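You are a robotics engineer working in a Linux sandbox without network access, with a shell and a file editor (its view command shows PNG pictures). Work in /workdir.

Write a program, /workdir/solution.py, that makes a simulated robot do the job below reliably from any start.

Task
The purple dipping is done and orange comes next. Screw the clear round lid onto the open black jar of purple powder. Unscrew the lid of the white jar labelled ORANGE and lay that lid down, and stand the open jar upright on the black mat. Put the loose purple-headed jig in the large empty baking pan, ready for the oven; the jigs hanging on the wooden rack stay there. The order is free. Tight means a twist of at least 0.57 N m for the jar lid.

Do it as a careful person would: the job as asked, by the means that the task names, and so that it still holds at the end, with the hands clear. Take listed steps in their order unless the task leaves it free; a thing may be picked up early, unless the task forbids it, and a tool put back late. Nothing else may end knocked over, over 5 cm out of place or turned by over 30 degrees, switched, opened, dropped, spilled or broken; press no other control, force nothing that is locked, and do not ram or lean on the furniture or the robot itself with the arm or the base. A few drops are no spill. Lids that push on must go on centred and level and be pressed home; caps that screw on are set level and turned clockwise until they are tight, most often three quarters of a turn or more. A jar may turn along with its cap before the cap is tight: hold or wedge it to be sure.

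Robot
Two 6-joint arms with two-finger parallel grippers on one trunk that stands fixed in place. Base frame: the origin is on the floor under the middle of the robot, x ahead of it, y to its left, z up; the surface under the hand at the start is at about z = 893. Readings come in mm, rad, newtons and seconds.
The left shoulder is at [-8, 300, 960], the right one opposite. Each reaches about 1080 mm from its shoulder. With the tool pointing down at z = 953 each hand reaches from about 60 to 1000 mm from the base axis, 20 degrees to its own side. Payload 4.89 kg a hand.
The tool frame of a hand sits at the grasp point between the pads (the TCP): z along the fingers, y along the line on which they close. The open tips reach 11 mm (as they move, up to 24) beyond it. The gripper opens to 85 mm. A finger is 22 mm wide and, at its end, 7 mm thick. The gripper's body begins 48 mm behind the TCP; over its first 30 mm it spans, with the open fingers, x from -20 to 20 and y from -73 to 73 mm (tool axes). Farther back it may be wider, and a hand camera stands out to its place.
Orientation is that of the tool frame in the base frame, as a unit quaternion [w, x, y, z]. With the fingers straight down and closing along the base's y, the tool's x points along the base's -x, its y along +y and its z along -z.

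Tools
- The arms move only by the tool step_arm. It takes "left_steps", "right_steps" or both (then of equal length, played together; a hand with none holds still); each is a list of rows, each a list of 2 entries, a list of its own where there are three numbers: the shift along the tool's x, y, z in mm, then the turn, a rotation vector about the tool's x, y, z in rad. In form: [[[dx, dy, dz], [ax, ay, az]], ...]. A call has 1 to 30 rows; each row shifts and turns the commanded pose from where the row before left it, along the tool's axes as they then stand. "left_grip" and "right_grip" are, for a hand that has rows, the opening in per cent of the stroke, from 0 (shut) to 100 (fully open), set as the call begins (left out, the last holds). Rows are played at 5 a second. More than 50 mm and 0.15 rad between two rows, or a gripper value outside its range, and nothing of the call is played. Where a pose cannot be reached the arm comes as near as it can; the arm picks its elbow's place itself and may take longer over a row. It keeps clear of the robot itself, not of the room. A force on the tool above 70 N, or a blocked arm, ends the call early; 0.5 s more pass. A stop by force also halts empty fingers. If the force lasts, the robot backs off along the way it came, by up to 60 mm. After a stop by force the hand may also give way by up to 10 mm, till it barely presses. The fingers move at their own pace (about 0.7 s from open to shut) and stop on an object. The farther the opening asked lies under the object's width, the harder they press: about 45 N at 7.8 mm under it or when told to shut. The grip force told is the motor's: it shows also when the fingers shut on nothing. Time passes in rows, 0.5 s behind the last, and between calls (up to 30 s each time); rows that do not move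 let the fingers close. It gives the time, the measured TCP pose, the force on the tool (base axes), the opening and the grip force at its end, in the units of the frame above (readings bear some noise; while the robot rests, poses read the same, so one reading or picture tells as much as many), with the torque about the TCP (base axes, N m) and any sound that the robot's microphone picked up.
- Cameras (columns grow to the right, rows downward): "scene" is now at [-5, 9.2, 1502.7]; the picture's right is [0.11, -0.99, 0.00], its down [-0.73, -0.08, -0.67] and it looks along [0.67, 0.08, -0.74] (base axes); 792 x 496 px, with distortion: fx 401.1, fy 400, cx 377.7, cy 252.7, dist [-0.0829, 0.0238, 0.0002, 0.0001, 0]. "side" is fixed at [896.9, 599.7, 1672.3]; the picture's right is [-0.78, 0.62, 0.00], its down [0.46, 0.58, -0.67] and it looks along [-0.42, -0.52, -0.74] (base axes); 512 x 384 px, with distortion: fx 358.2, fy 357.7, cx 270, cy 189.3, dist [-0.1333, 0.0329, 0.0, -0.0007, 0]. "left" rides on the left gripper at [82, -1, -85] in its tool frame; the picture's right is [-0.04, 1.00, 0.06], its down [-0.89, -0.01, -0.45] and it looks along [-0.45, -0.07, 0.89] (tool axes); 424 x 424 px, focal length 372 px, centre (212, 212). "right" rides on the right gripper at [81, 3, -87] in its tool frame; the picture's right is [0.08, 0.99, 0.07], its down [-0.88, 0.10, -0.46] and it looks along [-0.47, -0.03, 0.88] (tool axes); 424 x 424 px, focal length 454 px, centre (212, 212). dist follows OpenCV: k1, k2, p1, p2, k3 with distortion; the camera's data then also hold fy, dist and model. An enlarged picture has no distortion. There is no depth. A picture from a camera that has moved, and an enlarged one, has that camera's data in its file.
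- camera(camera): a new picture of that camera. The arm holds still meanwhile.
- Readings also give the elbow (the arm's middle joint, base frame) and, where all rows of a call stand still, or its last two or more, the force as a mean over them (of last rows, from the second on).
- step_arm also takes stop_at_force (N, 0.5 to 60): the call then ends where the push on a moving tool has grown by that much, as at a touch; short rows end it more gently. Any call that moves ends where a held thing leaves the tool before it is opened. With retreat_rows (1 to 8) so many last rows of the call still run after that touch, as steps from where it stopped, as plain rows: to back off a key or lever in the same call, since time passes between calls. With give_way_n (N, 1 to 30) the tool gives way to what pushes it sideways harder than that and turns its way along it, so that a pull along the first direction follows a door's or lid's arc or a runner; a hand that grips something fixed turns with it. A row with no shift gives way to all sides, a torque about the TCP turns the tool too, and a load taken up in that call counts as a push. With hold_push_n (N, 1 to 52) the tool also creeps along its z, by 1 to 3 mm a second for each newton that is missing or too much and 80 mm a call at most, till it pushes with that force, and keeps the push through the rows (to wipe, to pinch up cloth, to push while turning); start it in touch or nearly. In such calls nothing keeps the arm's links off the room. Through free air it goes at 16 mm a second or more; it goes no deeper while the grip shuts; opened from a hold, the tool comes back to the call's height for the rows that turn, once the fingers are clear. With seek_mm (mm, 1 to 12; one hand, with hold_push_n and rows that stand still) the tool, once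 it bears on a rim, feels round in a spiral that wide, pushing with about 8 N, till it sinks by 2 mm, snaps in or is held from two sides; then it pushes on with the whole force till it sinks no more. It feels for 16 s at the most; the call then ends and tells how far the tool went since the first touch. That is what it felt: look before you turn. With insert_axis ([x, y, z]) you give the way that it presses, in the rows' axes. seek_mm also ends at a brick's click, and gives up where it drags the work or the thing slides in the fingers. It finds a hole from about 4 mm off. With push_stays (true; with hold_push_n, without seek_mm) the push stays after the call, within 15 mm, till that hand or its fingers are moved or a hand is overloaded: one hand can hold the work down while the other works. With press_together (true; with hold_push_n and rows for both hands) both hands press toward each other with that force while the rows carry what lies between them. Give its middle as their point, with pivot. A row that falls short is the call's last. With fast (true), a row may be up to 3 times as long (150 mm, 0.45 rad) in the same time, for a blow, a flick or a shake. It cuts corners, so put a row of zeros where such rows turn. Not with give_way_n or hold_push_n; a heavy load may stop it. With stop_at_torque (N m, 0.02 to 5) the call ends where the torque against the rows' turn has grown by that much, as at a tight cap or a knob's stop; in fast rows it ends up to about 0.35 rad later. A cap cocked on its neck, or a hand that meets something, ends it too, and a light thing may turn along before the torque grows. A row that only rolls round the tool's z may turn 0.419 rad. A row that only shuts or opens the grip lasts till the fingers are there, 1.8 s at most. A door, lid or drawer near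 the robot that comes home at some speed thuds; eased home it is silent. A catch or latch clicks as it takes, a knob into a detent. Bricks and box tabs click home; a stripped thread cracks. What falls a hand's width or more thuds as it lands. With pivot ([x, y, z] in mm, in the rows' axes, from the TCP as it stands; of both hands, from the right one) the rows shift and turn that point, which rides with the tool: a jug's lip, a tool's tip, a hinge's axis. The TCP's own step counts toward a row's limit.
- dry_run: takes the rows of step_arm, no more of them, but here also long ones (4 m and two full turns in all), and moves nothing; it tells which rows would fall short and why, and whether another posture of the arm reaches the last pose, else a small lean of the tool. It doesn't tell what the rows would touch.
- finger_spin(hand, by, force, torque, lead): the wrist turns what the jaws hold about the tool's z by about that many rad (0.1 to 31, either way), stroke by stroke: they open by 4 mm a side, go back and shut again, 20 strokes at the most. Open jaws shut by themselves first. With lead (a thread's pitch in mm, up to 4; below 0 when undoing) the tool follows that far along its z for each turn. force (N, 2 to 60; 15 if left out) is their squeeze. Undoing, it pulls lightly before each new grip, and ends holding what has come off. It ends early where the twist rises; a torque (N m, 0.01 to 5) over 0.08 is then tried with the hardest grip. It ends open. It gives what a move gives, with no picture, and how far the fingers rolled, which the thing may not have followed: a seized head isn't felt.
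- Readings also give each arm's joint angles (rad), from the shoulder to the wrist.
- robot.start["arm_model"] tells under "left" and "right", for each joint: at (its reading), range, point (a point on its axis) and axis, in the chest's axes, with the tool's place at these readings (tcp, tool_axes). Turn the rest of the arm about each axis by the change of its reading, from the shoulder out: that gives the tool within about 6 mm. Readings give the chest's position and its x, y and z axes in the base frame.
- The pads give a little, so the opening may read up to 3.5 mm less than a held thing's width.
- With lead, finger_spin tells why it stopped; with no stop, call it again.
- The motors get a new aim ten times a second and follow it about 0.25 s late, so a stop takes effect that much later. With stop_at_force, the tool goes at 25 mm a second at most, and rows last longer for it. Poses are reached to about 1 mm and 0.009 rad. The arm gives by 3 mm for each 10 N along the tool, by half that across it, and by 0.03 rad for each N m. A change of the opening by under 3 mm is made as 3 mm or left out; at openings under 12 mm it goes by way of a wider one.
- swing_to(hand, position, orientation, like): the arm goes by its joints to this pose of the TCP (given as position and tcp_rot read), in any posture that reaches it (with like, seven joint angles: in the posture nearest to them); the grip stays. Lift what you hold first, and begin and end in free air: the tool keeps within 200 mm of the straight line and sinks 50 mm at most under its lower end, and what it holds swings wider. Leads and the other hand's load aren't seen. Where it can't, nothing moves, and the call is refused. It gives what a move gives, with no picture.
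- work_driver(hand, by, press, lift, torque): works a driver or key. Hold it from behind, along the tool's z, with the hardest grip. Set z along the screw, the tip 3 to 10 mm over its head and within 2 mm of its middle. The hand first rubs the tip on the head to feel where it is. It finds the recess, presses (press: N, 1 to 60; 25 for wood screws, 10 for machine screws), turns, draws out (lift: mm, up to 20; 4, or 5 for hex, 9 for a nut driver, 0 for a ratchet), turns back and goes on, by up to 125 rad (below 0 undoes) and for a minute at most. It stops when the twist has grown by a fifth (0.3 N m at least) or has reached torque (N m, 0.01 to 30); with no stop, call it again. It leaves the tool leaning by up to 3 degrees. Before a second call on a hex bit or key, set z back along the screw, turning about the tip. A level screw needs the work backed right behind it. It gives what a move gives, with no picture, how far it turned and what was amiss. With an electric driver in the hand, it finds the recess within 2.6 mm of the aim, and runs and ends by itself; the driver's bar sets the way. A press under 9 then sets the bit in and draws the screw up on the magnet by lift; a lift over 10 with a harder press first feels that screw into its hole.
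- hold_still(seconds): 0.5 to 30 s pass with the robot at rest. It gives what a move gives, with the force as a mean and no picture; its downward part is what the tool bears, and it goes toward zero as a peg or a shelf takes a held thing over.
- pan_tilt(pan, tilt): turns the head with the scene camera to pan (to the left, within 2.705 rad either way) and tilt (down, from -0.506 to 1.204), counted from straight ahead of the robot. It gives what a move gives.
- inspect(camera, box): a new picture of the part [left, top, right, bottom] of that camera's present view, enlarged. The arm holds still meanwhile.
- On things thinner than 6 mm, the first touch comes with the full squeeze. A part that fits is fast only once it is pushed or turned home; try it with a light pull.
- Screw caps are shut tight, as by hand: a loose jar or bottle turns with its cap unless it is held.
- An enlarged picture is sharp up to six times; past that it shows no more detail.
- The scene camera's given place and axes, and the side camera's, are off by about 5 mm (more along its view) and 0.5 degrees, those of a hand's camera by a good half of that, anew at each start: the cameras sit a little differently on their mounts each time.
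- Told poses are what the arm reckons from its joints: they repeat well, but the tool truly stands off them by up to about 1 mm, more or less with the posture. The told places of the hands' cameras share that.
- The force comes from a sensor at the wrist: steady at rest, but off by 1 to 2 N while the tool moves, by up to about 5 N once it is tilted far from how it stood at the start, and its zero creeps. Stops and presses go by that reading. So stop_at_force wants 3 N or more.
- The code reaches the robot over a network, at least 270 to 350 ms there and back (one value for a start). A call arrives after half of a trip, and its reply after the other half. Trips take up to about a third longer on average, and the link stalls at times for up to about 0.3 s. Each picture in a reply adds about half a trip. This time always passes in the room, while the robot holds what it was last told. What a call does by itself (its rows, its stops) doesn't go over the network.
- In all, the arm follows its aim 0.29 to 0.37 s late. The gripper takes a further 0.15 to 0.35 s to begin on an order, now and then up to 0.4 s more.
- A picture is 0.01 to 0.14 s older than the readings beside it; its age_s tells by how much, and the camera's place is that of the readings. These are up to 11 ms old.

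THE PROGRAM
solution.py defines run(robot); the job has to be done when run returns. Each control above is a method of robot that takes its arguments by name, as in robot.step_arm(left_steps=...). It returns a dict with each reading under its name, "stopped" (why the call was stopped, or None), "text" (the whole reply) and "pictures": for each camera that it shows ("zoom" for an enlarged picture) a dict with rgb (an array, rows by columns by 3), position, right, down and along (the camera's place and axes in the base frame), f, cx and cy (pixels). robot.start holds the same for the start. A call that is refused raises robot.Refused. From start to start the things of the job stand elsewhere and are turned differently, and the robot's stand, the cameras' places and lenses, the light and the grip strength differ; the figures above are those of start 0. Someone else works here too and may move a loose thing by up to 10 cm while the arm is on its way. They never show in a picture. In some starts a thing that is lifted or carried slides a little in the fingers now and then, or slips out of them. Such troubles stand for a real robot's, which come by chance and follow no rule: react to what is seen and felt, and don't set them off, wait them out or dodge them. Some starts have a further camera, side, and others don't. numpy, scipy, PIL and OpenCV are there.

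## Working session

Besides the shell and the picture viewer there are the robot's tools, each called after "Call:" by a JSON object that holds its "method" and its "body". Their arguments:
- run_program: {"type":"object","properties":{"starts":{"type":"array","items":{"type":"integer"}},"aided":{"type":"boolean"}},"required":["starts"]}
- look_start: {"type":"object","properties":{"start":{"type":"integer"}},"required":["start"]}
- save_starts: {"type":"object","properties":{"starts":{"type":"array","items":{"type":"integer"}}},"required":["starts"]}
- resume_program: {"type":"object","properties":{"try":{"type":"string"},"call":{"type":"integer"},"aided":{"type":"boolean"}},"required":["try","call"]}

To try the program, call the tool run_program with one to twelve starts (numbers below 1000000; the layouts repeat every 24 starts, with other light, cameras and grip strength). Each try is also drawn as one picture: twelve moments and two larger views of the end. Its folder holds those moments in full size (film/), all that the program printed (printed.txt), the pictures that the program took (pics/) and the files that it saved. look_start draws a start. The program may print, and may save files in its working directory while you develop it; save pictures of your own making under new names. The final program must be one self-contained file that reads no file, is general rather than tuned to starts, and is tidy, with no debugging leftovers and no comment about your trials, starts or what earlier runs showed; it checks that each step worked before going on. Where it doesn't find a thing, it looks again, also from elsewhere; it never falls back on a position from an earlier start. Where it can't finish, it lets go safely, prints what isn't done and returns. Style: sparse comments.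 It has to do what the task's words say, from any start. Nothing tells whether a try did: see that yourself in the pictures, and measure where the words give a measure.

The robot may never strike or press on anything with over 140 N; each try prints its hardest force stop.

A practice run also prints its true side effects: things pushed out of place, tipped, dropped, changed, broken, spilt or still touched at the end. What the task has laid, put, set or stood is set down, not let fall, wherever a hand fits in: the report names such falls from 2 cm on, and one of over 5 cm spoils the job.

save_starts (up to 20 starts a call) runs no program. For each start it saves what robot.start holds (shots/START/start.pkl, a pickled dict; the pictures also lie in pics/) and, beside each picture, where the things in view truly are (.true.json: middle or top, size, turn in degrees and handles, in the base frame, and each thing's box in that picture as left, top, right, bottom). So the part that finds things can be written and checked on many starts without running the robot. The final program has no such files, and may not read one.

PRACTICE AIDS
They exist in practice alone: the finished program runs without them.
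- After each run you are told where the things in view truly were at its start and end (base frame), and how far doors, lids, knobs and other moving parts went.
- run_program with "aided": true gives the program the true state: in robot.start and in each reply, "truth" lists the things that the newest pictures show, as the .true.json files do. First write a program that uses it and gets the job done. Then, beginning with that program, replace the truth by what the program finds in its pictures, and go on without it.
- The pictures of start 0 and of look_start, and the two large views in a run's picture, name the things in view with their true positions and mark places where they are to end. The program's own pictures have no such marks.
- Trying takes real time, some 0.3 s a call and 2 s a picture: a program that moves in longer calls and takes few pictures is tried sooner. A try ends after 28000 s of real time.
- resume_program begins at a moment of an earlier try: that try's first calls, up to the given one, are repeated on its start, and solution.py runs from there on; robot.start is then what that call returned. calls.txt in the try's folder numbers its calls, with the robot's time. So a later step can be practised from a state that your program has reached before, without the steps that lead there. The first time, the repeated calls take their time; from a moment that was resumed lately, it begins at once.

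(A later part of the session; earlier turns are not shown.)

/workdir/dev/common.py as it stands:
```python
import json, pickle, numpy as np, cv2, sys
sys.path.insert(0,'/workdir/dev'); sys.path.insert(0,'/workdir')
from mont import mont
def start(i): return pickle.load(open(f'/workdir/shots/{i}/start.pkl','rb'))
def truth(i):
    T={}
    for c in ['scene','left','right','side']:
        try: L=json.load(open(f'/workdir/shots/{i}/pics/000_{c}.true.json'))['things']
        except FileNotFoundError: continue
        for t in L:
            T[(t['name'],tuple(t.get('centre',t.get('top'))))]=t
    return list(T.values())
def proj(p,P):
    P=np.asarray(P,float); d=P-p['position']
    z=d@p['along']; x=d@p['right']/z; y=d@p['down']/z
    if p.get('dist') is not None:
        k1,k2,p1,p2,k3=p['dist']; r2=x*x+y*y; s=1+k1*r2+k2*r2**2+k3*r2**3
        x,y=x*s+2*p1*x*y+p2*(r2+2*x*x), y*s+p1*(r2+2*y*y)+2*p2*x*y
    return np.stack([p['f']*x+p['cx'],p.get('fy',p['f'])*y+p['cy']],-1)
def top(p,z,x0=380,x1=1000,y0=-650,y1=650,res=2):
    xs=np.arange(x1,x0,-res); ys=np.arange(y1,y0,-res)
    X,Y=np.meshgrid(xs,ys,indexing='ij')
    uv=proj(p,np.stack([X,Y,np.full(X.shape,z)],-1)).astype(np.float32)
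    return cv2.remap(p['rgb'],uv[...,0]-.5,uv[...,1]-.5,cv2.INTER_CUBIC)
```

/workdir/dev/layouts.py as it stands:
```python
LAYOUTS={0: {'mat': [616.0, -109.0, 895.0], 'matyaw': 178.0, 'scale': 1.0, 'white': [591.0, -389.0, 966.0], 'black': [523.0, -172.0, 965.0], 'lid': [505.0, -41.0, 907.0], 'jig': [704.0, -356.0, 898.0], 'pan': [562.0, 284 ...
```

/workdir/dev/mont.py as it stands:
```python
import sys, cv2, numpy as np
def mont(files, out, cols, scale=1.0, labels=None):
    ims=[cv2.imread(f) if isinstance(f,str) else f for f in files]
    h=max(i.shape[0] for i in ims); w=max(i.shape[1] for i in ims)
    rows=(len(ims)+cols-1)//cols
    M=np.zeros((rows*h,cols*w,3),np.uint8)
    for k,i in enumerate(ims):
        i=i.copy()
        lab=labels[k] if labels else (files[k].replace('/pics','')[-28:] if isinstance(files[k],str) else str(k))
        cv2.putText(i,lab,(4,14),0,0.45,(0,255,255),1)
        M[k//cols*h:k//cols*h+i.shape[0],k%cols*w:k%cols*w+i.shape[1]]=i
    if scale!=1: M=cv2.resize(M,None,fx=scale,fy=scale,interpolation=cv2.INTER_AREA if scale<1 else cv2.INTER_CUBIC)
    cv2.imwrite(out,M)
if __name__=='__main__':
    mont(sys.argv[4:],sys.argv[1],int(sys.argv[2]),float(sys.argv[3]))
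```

View /workdir/view/a.png

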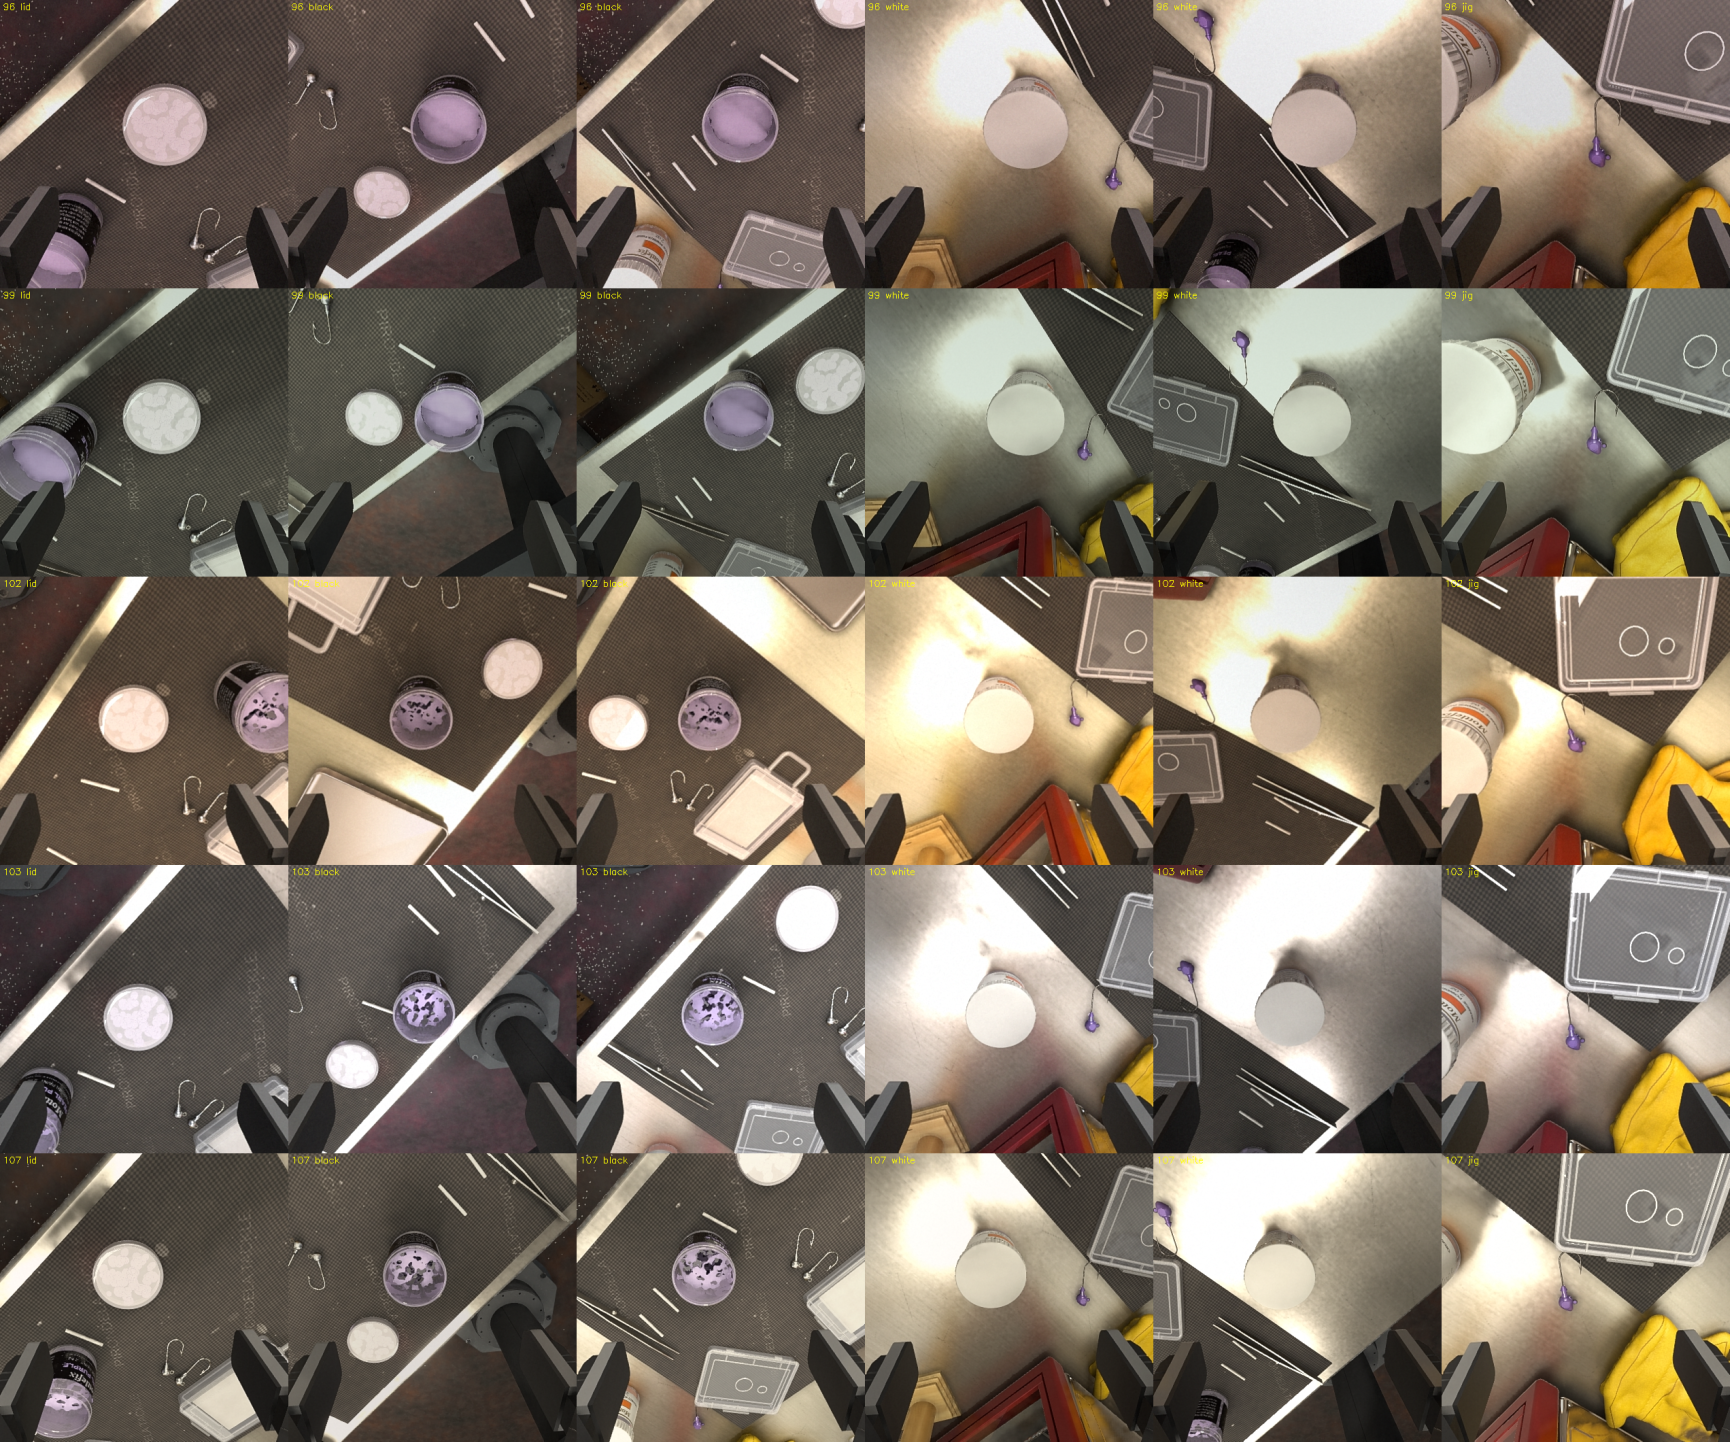

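```bash
cd /workdir; mkdir -p src; cat > src/1_base.py <<'E'
"""Shuts the purple jar, opens the orange jar on the mat and lays the purple jig in the baking pan.

Lengths are in mm, angles in rad, places in the base frame.
"""
from dataclasses import dataclass, replace

import cv2
import numpy as np
from scipy import ndimage, optimize
from scipy.spatial.transform import Rotation

DEG = np.pi / 180
UP = np.array([0.0, 0.0, 1.0])


class Setback(Exception):
    """A step did not work out."""


# Geometry

def turn(axis, angle):
    return cv2.Rodrigues(np.asarray(axis, float) * angle)[0]


def rotvec(matrix):
    return Rotation.from_matrix(matrix).as_rotvec()


def heading(angle):
    return np.array([np.cos(angle), np.sin(angle), 0.0])


def bearing(v):
    return np.arctan2(v[1], v[0])


def wrap(angle):
    return (angle + np.pi) % (2 * np.pi) - np.pi


def apart(a, b):
    return np.linalg.norm(np.asarray(a)[..., :2] - np.asarray(b)[..., :2], axis=-1)


def at_height(p, z):
    return np.array([p[0], p[1], z], float)


@dataclass
class Disc:
    centre: np.ndarray
    radius: float
    score: float = 0.0


@dataclass
class Rect:
    centre: np.ndarray
    half: np.ndarray
    angle: float
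    score: float = 0.0

    def depth(self, points):
        """How far the points lie inside the edge."""
        local = (np.asarray(points)[..., :2] - self.centre[:2]) @ turn(UP, self.angle)[:2, :2]
        return (self.half - np.abs(local)).min(-1)

    def point(self, a, b):
        return self.centre + turn(UP, self.angle) @ [a, b, 0.0]


# Pictures

def project(pic, points):
    d = np.asarray(points, float) - pic["position"]
    depth = np.maximum(d @ pic["along"], 1.0)
    x, y = d @ pic["right"] / depth, d @ pic["down"] / depth
    if pic.get("dist") is not None:
        k1, k2, p1, p2, k3 = pic["dist"]
        r2 = np.minimum(x * x + y * y, 3.0)
        s = 1 + r2 * (k1 + r2 * (k2 + r2 * k3))
        x, y = (x * s + 2 * p1 * x * y + p2 * (r2 + 2 * x * x),
                y * s + 2 * p2 * x * y + p1 * (r2 + 2 * y * y))
    return np.stack([pic["f"] * x + pic["cx"], pic.get("fy", pic["f"]) * y + pic["cy"]], -1)


def colours_at(pic, points):
    """Colours of a grid of points, and which of them are in the picture."""
    uv = (project(pic, points) - 0.5).astype(np.float32)
    rows, cols = pic["rgb"].shape[:2]
    seen = (uv >= 0).all(-1) & (uv[..., 0] <= cols - 1) & (uv[..., 1] <= rows - 1)
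    rgb = cv2.remap(np.asarray(pic["rgb"], np.float32), uv, None, cv2.INTER_LINEAR,
                    borderMode=cv2.BORDER_REPLICATE)
    return rgb, seen


def blur(image, sigma):
    return cv2.GaussianBlur(np.asarray(image, np.float32), (0, 0), sigma)


class Plan:
    """A picture redrawn on a level plane: rows run along its x, columns along its y."""

    def __init__(self, pic, centre, half, cell, angle=0.0):
        self.pic, self.cell = pic, cell
        self.centre = np.array(centre, float)
        self.axes = turn(UP, angle)[:, :2]
        self.middle = np.round(np.broadcast_to(half, 2) / cell).astype(int)
        self.points = self.place(np.moveaxis(np.indices(2 * self.middle + 1), 0, -1))
        self.rgb, self.seen = colours_at(pic, self.points)

    def place(self, index):
        return self.centre + (np.asarray(index) - self.middle) * self.cell @ self.axes.T

    def read(self, image, points):
        index = (np.asarray(points) - self.centre) @ self.axes / self.cell + self.middle
        return ndimage.map_coordinates(np.asarray(image, np.float32), np.moveaxis(index, -1, 0),
                                       order=1, mode="nearest")

    def log_rgb(self, sigma):
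        return np.log(blur(self.rgb, sigma / self.cell) + 12)

    def light(self, sigma):
        return self.log_rgb(sigma).mean(-1)

    def morph(self, image, operation, width):
        size = int(width / self.cell) // 2 * 2 + 1
        kernel = cv2.getStructuringElement(cv2.MORPH_ELLIPSE, (size, size))
        return cv2.morphologyEx(np.asarray(image, np.float32), operation, kernel)

    def edges(self, sigma, weak):
        """Edge directions as complex doubled angles; their length nears one well above `weak`."""
        gx, gy = np.gradient(self.log_rgb(sigma), self.cell, axis=(0, 1))
        field = ((gx + 1j * gy) ** 2).mean(-1)
        return field / (np.abs(field) + weak ** 2) * self.seen


E
cat > dev/data.py <<'E'
import sys,glob; sys.path.insert(0,'/workdir/dev')
from common import start,truth,mont,pickle,np,cv2
from layouts import LAYOUTS
import types
def load():
    m=types.ModuleType('S'); sys.modules['S']=m
    src=''.join(open(f).read() for f in sorted(glob.glob('/workdir/src/[0-9]*.py')))
    open('/tmp/S.py','w').write(src)
    exec(compile(src,'/tmp/S.py','exec'),m.__dict__); return m
S=load()
def sets():
    for f in sorted(glob.glob('/workdir/runs/*/data.pkl')):
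        s=int(f.split('start')[1].split('/')[0]); yield s,LAYOUTS[s%24],pickle.load(open(f,'rb'))
def img(plan,a=None):
    a=plan.rgb if a is None else a
    if a.ndim==2: a=np.dstack([a]*3)
    return np.clip(a,0,255).astype(np.uint8)[...,::-1].copy()
def flip(a): return a[::-1,::-1].copy()
def px(plan,p):
    i=(np.asarray(p)-plan.centre)@plan.axes/plan.cell+plan.middle; return (int(round(i[1])),int(round(i[0])))
np.set_printoptions(precision=2,suppress=True,linewidth=170)
E
python3 - <<'E'
import sys; sys.path.insert(0,'dev')
from data import *
ims=[]
for s,L,D in sets():
    if s in (96,99,102,103):
        for k,i in (('lid',0),('black',0),('black',1),('white',1)):
            ims.append(img(S.Plan(D[k][i]['pictures']['right'],L[k],44,.25)))
mont(ims,'view/a.png',4,.9)
E
```

```text
(no output)
```

View /workdir/view/a.png

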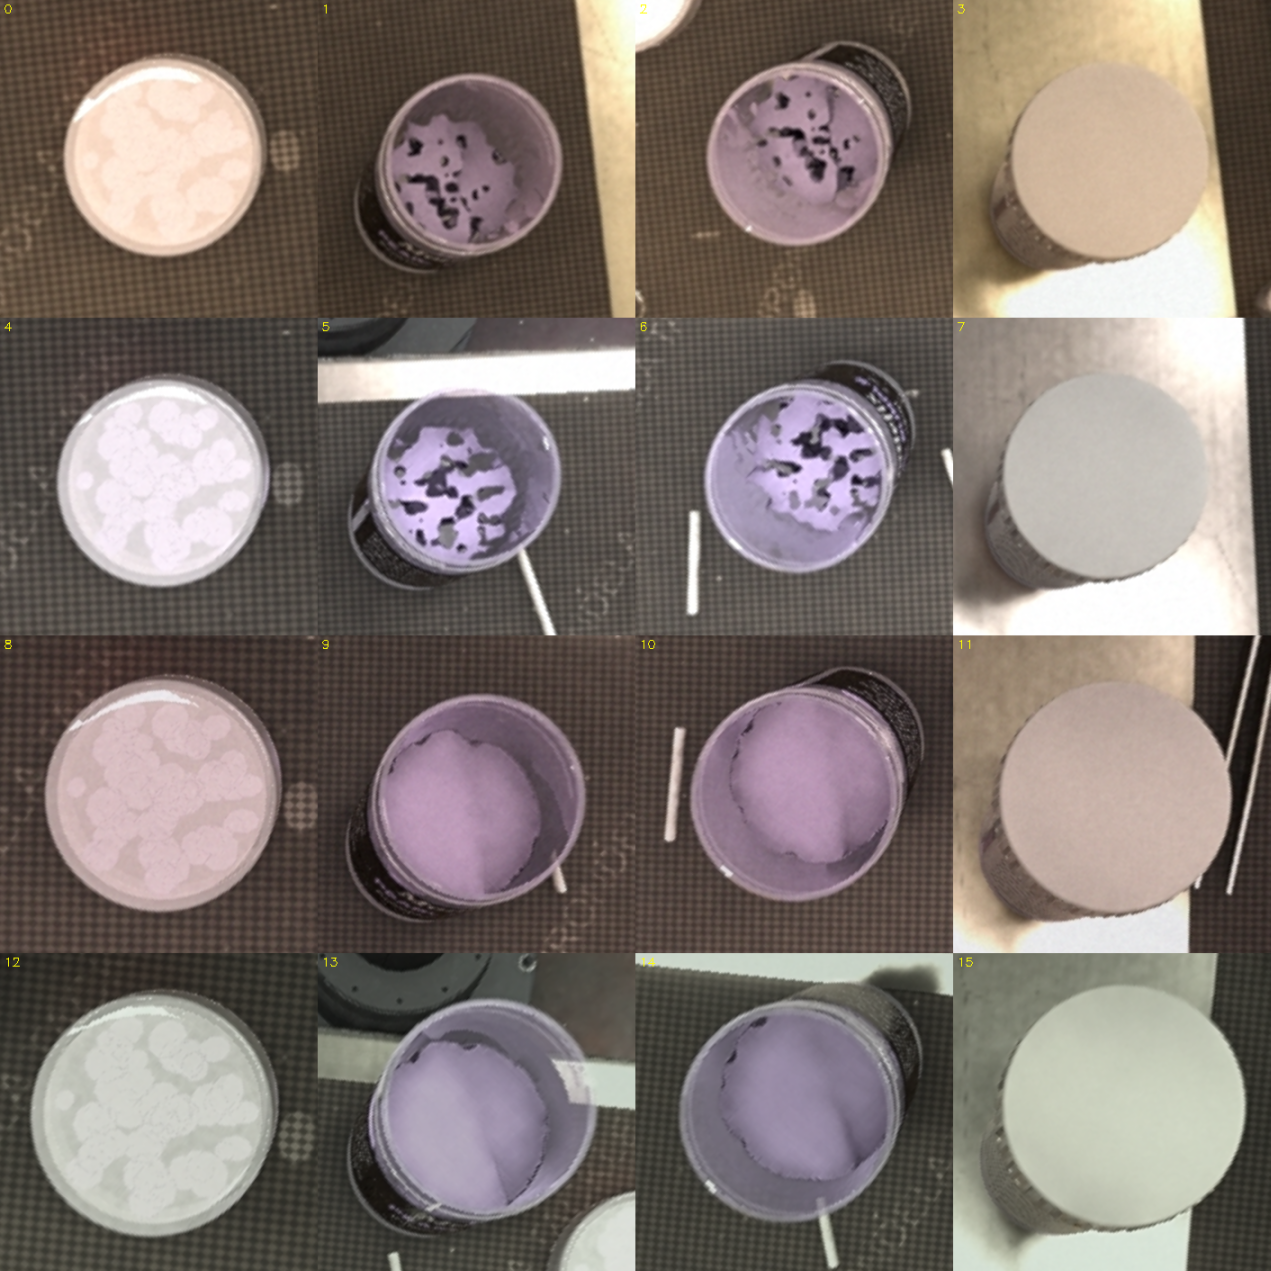

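```bash
cd /workdir; cat > src/2_vision.py <<'E'
# Finding things

def bench_height(pics, lowest, highest):
    """The level on which the pictures agree best."""
    def agreement(z):
        views = []
        for pic in pics:
            plan = Plan(pic, [640, 0, z], (260, 520), 2.5)
            slope = np.hypot(*np.gradient(plan.light(2.5)))
            slope = slope / (slope + 0.05)
            views.append((blur(slope, 1.5) - blur(slope, 6), plan.seen))
        total = 0.0
        for i, (a, seen_a) in enumerate(views):
            for b, seen_b in views[:i]:
                both = seen_a & seen_b
                total += (a * b)[both].sum() / (np.linalg.norm(a[both]) * np.linalg.norm(b[both]) + 20)
        return total

    rough = max(np.arange(lowest, highest, 8.0), key=agreement)
    return max(rough + np.arange(-6.0, 7.0, 2.0), key=agreement)


def outline_scores(plan, field, outline, directions):
    """How well an outline (complex offsets) centred on each cell matches the edge field."""
    rows, cols = (np.round(part / plan.cell).astype(int) for part in (outline.real, outline.imag))
    half = max(np.abs(rows).max(), np.abs(cols).max())
    kernel = np.zeros((2 * half + 1,) * 2, complex)
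    np.add.at(kernel, (rows + half, cols + half), directions / len(outline))
    return sum(cv2.filter2D(part(field).astype(np.float32), -1, part(kernel).astype(np.float32),
                            borderType=cv2.BORDER_CONSTANT) for part in (np.real, np.imag))


def rect_outline(a, b, angle):
    t = np.linspace(-0.9, 0.9, 80)
    points = np.r_[a + 1j * b * t, -a + 1j * b * t, a * t + 1j * b, a * t - 1j * b]
    return points * np.exp(1j * angle), np.repeat([1, -1, 1j, -1j], len(t)) * np.exp(1j * angle)


def fit_rect(plan, field, power, halves, angles):
    """The rectangle that best follows a field of outward normals raised to `power`."""
    soft = blur(field.real, 1.3) + 1j * blur(field.imag, 1.3)
    guesses = []
    for angle in angles:
        for a, b in halves:
            outline, normals = rect_outline(a, b, angle)
            scores = outline_scores(plan, soft, outline, normals ** power)
            peak = np.unravel_index(scores.argmax(), scores.shape)
            guesses.append((scores[peak], *plan.place(peak)[:2], a, b, 100 * angle))

    def misfit(v, image):
        outline, normals = rect_outline(v[2], v[3], v[4] / 100)
        points = np.c_[v[0] + outline.real, v[1] + outline.imag, np.zeros(len(outline))]
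        values = plan.read(image.real, points) + 1j * plan.read(image.imag, points)
        return -(values * np.conj(normals ** power)).real.mean()

    fits = [optimize.minimize(misfit, guess[1:], args=(soft,), method="Nelder-Mead", options={
        "initial_simplex": guess[1:] + np.r_[np.zeros((1, 5)), 4 * np.eye(5)], "xatol": 0.2})
        for guess in sorted(guesses)[-4:]]
    v = min(fits, key=lambda fit: fit.fun).x
    return Rect(at_height(v, plan.centre[2]), v[2:4], v[4] / 100, -misfit(v, field))


def find_mat(pic, z):
    plan = Plan(pic, [660, -30, z], (350, 520), 3.0)
    gx, gy = np.gradient(plan.light(2.0), plan.cell)
    field = (gx + 1j * gy) / (np.hypot(gx, gy) + 0.015) * plan.seen
    halves = [(a, a * ratio) for a in np.arange(146, 196, 6) for ratio in (1.2, 1.24, 1.28, 1.32, 1.36)]
    mat = fit_rect(plan, field, 1, halves, np.arange(-15, 16, 2.5) * DEG)
    return mat if mat.score > 0.35 else None


def find_pan(pic, around, half):
    plan = Plan(pic, around, half, 2.5)
    halves = [(a, a * ratio) for a in np.arange(116, 158, 6) for ratio in (0.66, 0.7, 0.74)]
    pan = fit_rect(plan, plan.edges(2.0, 0.03), 2, halves, np.arange(0, 180, 4) * DEG)
    return pan if pan.score > 0.45 else None


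def find_discs(plan, radii, least):
    field = plan.edges(0.9 * plan.cell, 0.012)
    ring = np.exp(1j * np.linspace(0, 2 * np.pi, 360, endpoint=False))
    scores = np.stack([outline_scores(plan, field, r * ring, ring ** 2) for r in radii])
    best = scores.max(0)
    peaks = np.argwhere((best == ndimage.maximum_filter(best, int(24 / plan.cell))) & (best > least))
    discs = [Disc(plan.place(i), radii[scores[:, i[0], i[1]].argmax()], best[tuple(i)]) for i in peaks]
    return sorted(discs, key=lambda disc: -disc.score)


def fit_far_edge(pic, disc):
    """Refines a disc on the side away from the camera, where no wall confuses its outline."""
    angles = bearing(disc.centre - pic["position"]) + np.linspace(-100, 100, 101) * DEG
    rays = np.c_[np.cos(angles), np.sin(angles), np.zeros(len(angles))]
    offsets = np.arange(-80, 81) * 0.1
    rgb, seen = colours_at(pic, disc.centre + rays[:, None] * (disc.radius + offsets)[:, None])
    slope = ndimage.gaussian_filter(np.sqrt(rgb), (0.7, 3, 0), order=(0, 1, 0), mode="nearest")
    strength = np.sqrt(np.linalg.norm(slope, axis=-1)) * seen
    basis = np.c_[rays[:, :2], np.ones(len(rays))]
    trials = np.mgrid[-3.6:3.7:0.3, -3.6:3.7:0.3, -2.1:2.8:0.3].reshape(3, -1).T
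    columns = np.clip(np.round(trials @ basis.T * 10).astype(int) + 80, 0, 160)
    shift = trials[strength[np.arange(len(rays)), columns].sum(1).argmax()]
    near = np.abs(offsets - (basis @ shift)[:, None]) < 0.9
    edge = offsets[(strength * near).argmax(1)]
    for _ in range(8):
        weight = (strength * near).max(1) / (1 + ((edge - basis @ shift) / 0.25) ** 2)
        shift = np.linalg.lstsq(basis * weight[:, None], edge * weight, rcond=None)[0]
    share = np.mean(np.abs(edge - basis @ shift) < 0.4)
    return Disc(disc.centre + at_height(shift, 0), disc.radius + shift[2], share)


E
python3 - <<'E'
import sys,time; sys.path.insert(0,'dev')
from data import *
e=[]
for i in range(40):
    st=start(i); L=LAYOUTS[i%24]; hz=min(st['left_position'][2],st['right_position'][2]); t=time.time()
    z=S.bench_height([st['pictures'][c] for c in ('scene','left','right')],hz-480,hz-90); t1=time.time()
    m=S.find_mat(st['pictures']['scene'],z)
    e.append([z-L['mat'][2],*(m.centre-L['mat'])[:2],*(m.half*2/L['scale']),np.degrees(S.wrap(m.angle-np.radians(L['matyaw']-180))),m.score])
e=np.array(e); print(t1-t,time.time()-t1); print(e.mean(0),e.std(0),e.min(0),e.max(0),sep='\n')
for s,L,D in sets():
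    out=[]
    for k in ('lid','black','white'):
        ds=[]
        for r in D[k]:
            pic=r['pictures']['right']; pl=S.Plan(pic,L[k],90,.7)
            d=S.find_discs(pl,np.arange(23,37,.7),.3); f=S.fit_far_edge(pic,d[0]); ds.append((d[0].score,d[1].score if len(d)>1 else 0,f))
        a,b=ds[0][2],ds[1][2]
        out.append('%.2f/%.2f %.2f/%.2f'%(ds[0][0],ds[0][1],ds[1][0],ds[1][1])+' %.2f'%min(a.score,b.score)+' e%s d%s r %.1f %.1f'%(((a.centre+b.centre)/2-L[k])[:2].round(1),((a.centre-b.centre)/2*(-1 if k=='black' else 1))[:2].round(1),a.radius/L['scale'],b.radius/L['scale']))
    print(s,' | '.join(out))
E
```

```text
1.3613700866699219 4.742246627807617
[ -3.67   1.39  -2.11 361.11 457.09   0.33   0.69]
[13.91  9.22  6.25  7.21  8.88  0.44  0.1 ]
[-38.3  -22.09 -15.42 344.01 432.43  -0.73   0.47]
[ 28.7   25.17  13.73 381.45 485.87   1.12   0.81]
100 0.99/0.44 0.99/0.34 1.00 e[0.3 0.6] d[-0.6  3.2] r 32.5 32.5 | 0.87/0.43 0.85/0.34 0.75 e[-0.4 -3.2] d[-0.3 -0.1] r 28.4 28.4 | 0.97/0.54 0.86/0.44 0.72 e[0.6 0. ] d[-0.6  3.1] r 32.3 32.5
101 0.99/0.46 0.99/0.34 1.00 e[ 0.4 -0.1] d[-2.3  0.7] r 32.8 32.7 | 0.93/0.39 0.99/0.38 0.90 e[ 0.5 -0.7] d[-2.4  0.8] r 29.1 29.0 | 0.96/0.47 0.88/0.41 0.86 e[ 0.3 -0.4] d[-1.9  0.6] r 32.4 32.6
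102 1.00/0.42 0.99/0.45 1.00 e[0.4 0. ] d[-0.8  1. ] r 31.5 31.5 | 0.98/0.70 0.99/0.98 1.00 e[-25.1 -25.2] d[-26.1 -24.3] r 28.3 25.5 | 0.94/0.50 0.87/0.38 0.87 e[0.  0.3] d[-0.6  0.7] r 31.4 31.4
103 0.99/0.39 0.99/0.41 1.00 e[ 0.9 -0.7] d[0.9 1.2] r 32.7 32.6 | 0.91/0.71 0.98/0.38 0.67 e[ 0.4 -0.1] d[0.8 0.7] r 27.6 29.0 | 0.96/0.46 0.84/0.42 0.89 e[ 0.8 -0.6] d[0.9 1. ] r 32.3 32.5
104 0.99/0.43 0.99/0.51 1.00 e[ 0.1 -0.3] d[ 0.5 -0. ] r 33.1 33.1 | 0.98/0.61 0.99/0.97 0.99 e[-17.  -29.2] d[-17.  -28.7] r 29.4 26.1 | 0.94/0.42 0.83/0.40 0.88 e[ 0.1 -0.3] d[0.3 0.1] r 32.7 32.9
105 0.99/0.45 0.99/0.36 1.00 e[-0.4  0.3] d[-2.4 -2. ] r 32.9 32.9 | 0.93/0.69 0.93/0.38 0.98 e[ 0.3 -0.3] d[-2.6 -2. ] r 29.3 29.3 | 0.97/0.47 0.87/0.39 0.85 e[0.5 0.6] d[-2.3 -2. ] r 32.6 33.0
106 1.00/0.46 0.99/0.33 1.00 e[-0.5  0.1] d[3.  1.5] r 32.5 32.6 | 0.92/0.41 0.96/0.42 0.63 e[0.3 0.2] d[3.4 1.1] r 29.3 29.1 | 0.98/0.49 0.95/0.37 0.70 e[ 0.4 -0.1] d[3.2 1.1] r 32.3 32.6
107 0.99/0.41 0.99/0.42 1.00 e[0.6 0.1] d[-3.5 -0.8] r 32.0 32.0 | 0.95/0.76 0.91/0.37 0.95 e[-0.1  0.3] d[-3.2 -1. ] r 28.7 28.7 | 0.96/0.41 0.78/0.37 0.89 e[ 0.9 -0. ] d[-3.3 -1.1] r 31.7 32.2
96 0.99/0.45 0.99/0.33 1.00 e[0.6 1. ] d[-0.1 -0.4] r 32.2 32.1 | 0.94/0.57 0.95/0.37 0.95 e[0.9 0.7] d[-0.  -0.8] r 28.7 28.8 | 0.95/0.37 0.90/0.43 0.89 e[0.9 0.5] d[ 0.1 -0.7] r 31.9 32.1
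97 0.99/0.44 0.99/0.35 1.00 e[-0.7 -0.5] d[ 3.6 -1.4] r 33.0 33.0 | 0.88/0.48 0.91/0.39 0.66 e[-0.6 -0.1] d[ 3.6 -1.6] r 29.6 29.2 | 0.98/0.55 0.93/0.51 0.93 e[-0.8  0.2] d[ 3.9 -1.5] r 32.8 32.7
98 0.99/0.43 0.99/0.32 1.00 e[0.3 0. ] d[-0.7 -2.6] r 32.9 33.0 | 0.84/0.63 0.88/0.36 0.82 e[-0.3 -0.5] d[-0.9 -2.6] r 29.2 29.3 | 0.95/0.49 0.87/0.43 0.92 e[ 0.1 -0.4] d[-0.7 -2.8] r 32.7 33.0
99 0.99/0.51 0.99/0.40 1.00 e[0.1 0.6] d[ 1.1 -2.7] r 33.3 33.3 | 0.99/0.87 0.91/0.76 0.99 e[24.1 23.3] d[-23.3 -25.4] r 25.6 29.6 | 0.98/0.40 0.98/0.41 0.98 e[-0.2  0.6] d[ 1.4 -3. ] r 33.1 33.4
```

```bash
cd /workdir && ls && ls dev src runs && cat src/1_base.py
```

```text
dev
pics
runs
shots
solution.py
src
start0
view
dev:
base.py
common.py
data.py
e1.py
e2.py
e3.py
e4.py
e5.py
e6.py
kin.py
layouts.py
mont.py

runs:
003_start0
004_start0
005_start0
006_start0
007_start0
008_start96
008_start97
009_start100
009_start101
009_start102
009_start103
009_start104
009_start105
009_start106
009_start107
009_start96
009_start97
009_start98
009_start99

src:
1_base.py
2_vision.py
"""Shuts the purple jar, opens the orange jar on the mat and lays the purple jig in the baking pan.

Lengths are in mm, angles in rad, places in the base frame.
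"""
from dataclasses import dataclass, replace

import cv2
import numpy as np
from scipy import ndimage, optimize
from scipy.spatial.transform import Rotation

DEG = np.pi / 180
UP = np.array([0.0, 0.0, 1.0])


class Setback(Exception):
    """A step did not work out."""


# Geometry

def turn(axis, angle):
    return cv2.Rodrigues(np.asarray(axis, float) * angle)[0]


def rotvec(matrix):
    return Rotation.from_matrix(matrix).as_rotvec()


def heading(angle):
    return np.array([np.cos(angle), np.sin(angle), 0.0])


def bearing(v):
    return np.arctan2(v[1], v[0])


def wrap(angle):
    return (angle + np.pi) % (2 * np.pi) - np.pi


def apart(a, b):
    return np.linalg.norm(np.asarray(a)[..., :2] - np.asarray(b)[..., :2], axis=-1)


def at_height(p, z):
    return np.array([p[0], p[1], z], float)


@dataclass
class Disc:
    centre: np.ndarray
    radius: float
    score: float = 0.0


@dataclass
class Rect:
    centre: np.ndarray
    half: np.ndarray
    angle: float
    score: float = 0.0

    def depth(self, points):
        """How far the points lie inside the edge."""
        local = (np.asarray(points)[..., :2] - self.centre[:2]) @ turn(UP, self.angle)[:2, :2]
        return (self.half - np.abs(local)).min(-1)

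    def point(self, a, b):
        return self.centre + turn(UP, self.angle) @ [a, b, 0.0]


# Pictures

def project(pic, points):
    d = np.asarray(points, float) - pic["position"]
    depth = np.maximum(d @ pic["along"], 1.0)
    x, y = d @ pic["right"] / depth, d @ pic["down"] / depth
    if pic.get("dist") is not None:
        k1, k2, p1, p2, k3 = pic["dist"]
        r2 = np.minimum(x * x + y * y, 3.0)
        s = 1 + r2 * (k1 + r2 * (k2 + r2 * k3))
        x, y = (x * s + 2 * p1 * x * y + p2 * (r2 + 2 * x * x),
                y * s + 2 * p2 * x * y + p1 * (r2 + 2 * y * y))
    return np.stack([pic["f"] * x + pic["cx"], pic.get("fy", pic["f"]) * y + pic["cy"]], -1)


def colours_at(pic, points):
    """Colours of a grid of points, and which of them are in the picture."""
    uv = (project(pic, points) - 0.5).astype(np.float32)
    rows, cols = pic["rgb"].shape[:2]
    seen = (uv >= 0).all(-1) & (uv[..., 0] <= cols - 1) & (uv[..., 1] <= rows - 1)
    rgb = cv2.remap(np.asarray(pic["rgb"], np.float32), uv, None, cv2.INTER_LINEAR,
                    borderMode=cv2.BORDER_REPLICATE)
    return rgb, seen


def blur(image, sigma):
    return cv2.GaussianBlur(np.asarray(image, np.float32), (0, 0), sigma)


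class Plan:
    """A picture redrawn on a level plane: rows run along its x, columns along its y."""

    def __init__(self, pic, centre, half, cell, angle=0.0):
        self.pic, self.cell = pic, cell
        self.centre = np.array(centre, float)
        self.axes = turn(UP, angle)[:, :2]
        self.middle = np.round(np.broadcast_to(half, 2) / cell).astype(int)
        self.points = self.place(np.moveaxis(np.indices(2 * self.middle + 1), 0, -1))
        self.rgb, self.seen = colours_at(pic, self.points)

    def place(self, index):
        return self.centre + (np.asarray(index) - self.middle) * self.cell @ self.axes.T

    def read(self, image, points):
        index = (np.asarray(points) - self.centre) @ self.axes / self.cell + self.middle
        return ndimage.map_coordinates(np.asarray(image, np.float32), np.moveaxis(index, -1, 0),
                                       order=1, mode="nearest")

    def log_rgb(self, sigma):
        return np.log(blur(self.rgb, sigma / self.cell) + 12)

    def light(self, sigma):
        return self.log_rgb(sigma).mean(-1)

    def morph(self, image, operation, width):
        size = int(width / self.cell) // 2 * 2 + 1
        kernel = cv2.getStructuringElement(cv2.MORPH_ELLIPSE, (size, size))
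        return cv2.morphologyEx(np.asarray(image, np.float32), operation, kernel)

    def edges(self, sigma, weak):
        """Edge directions as complex doubled angles; their length nears one well above `weak`."""
        gx, gy = np.gradient(self.log_rgb(sigma), self.cell, axis=(0, 1))
        field = ((gx + 1j * gy) ** 2).mean(-1)
        return field / (np.abs(field) + weak ** 2) * self.seen
```

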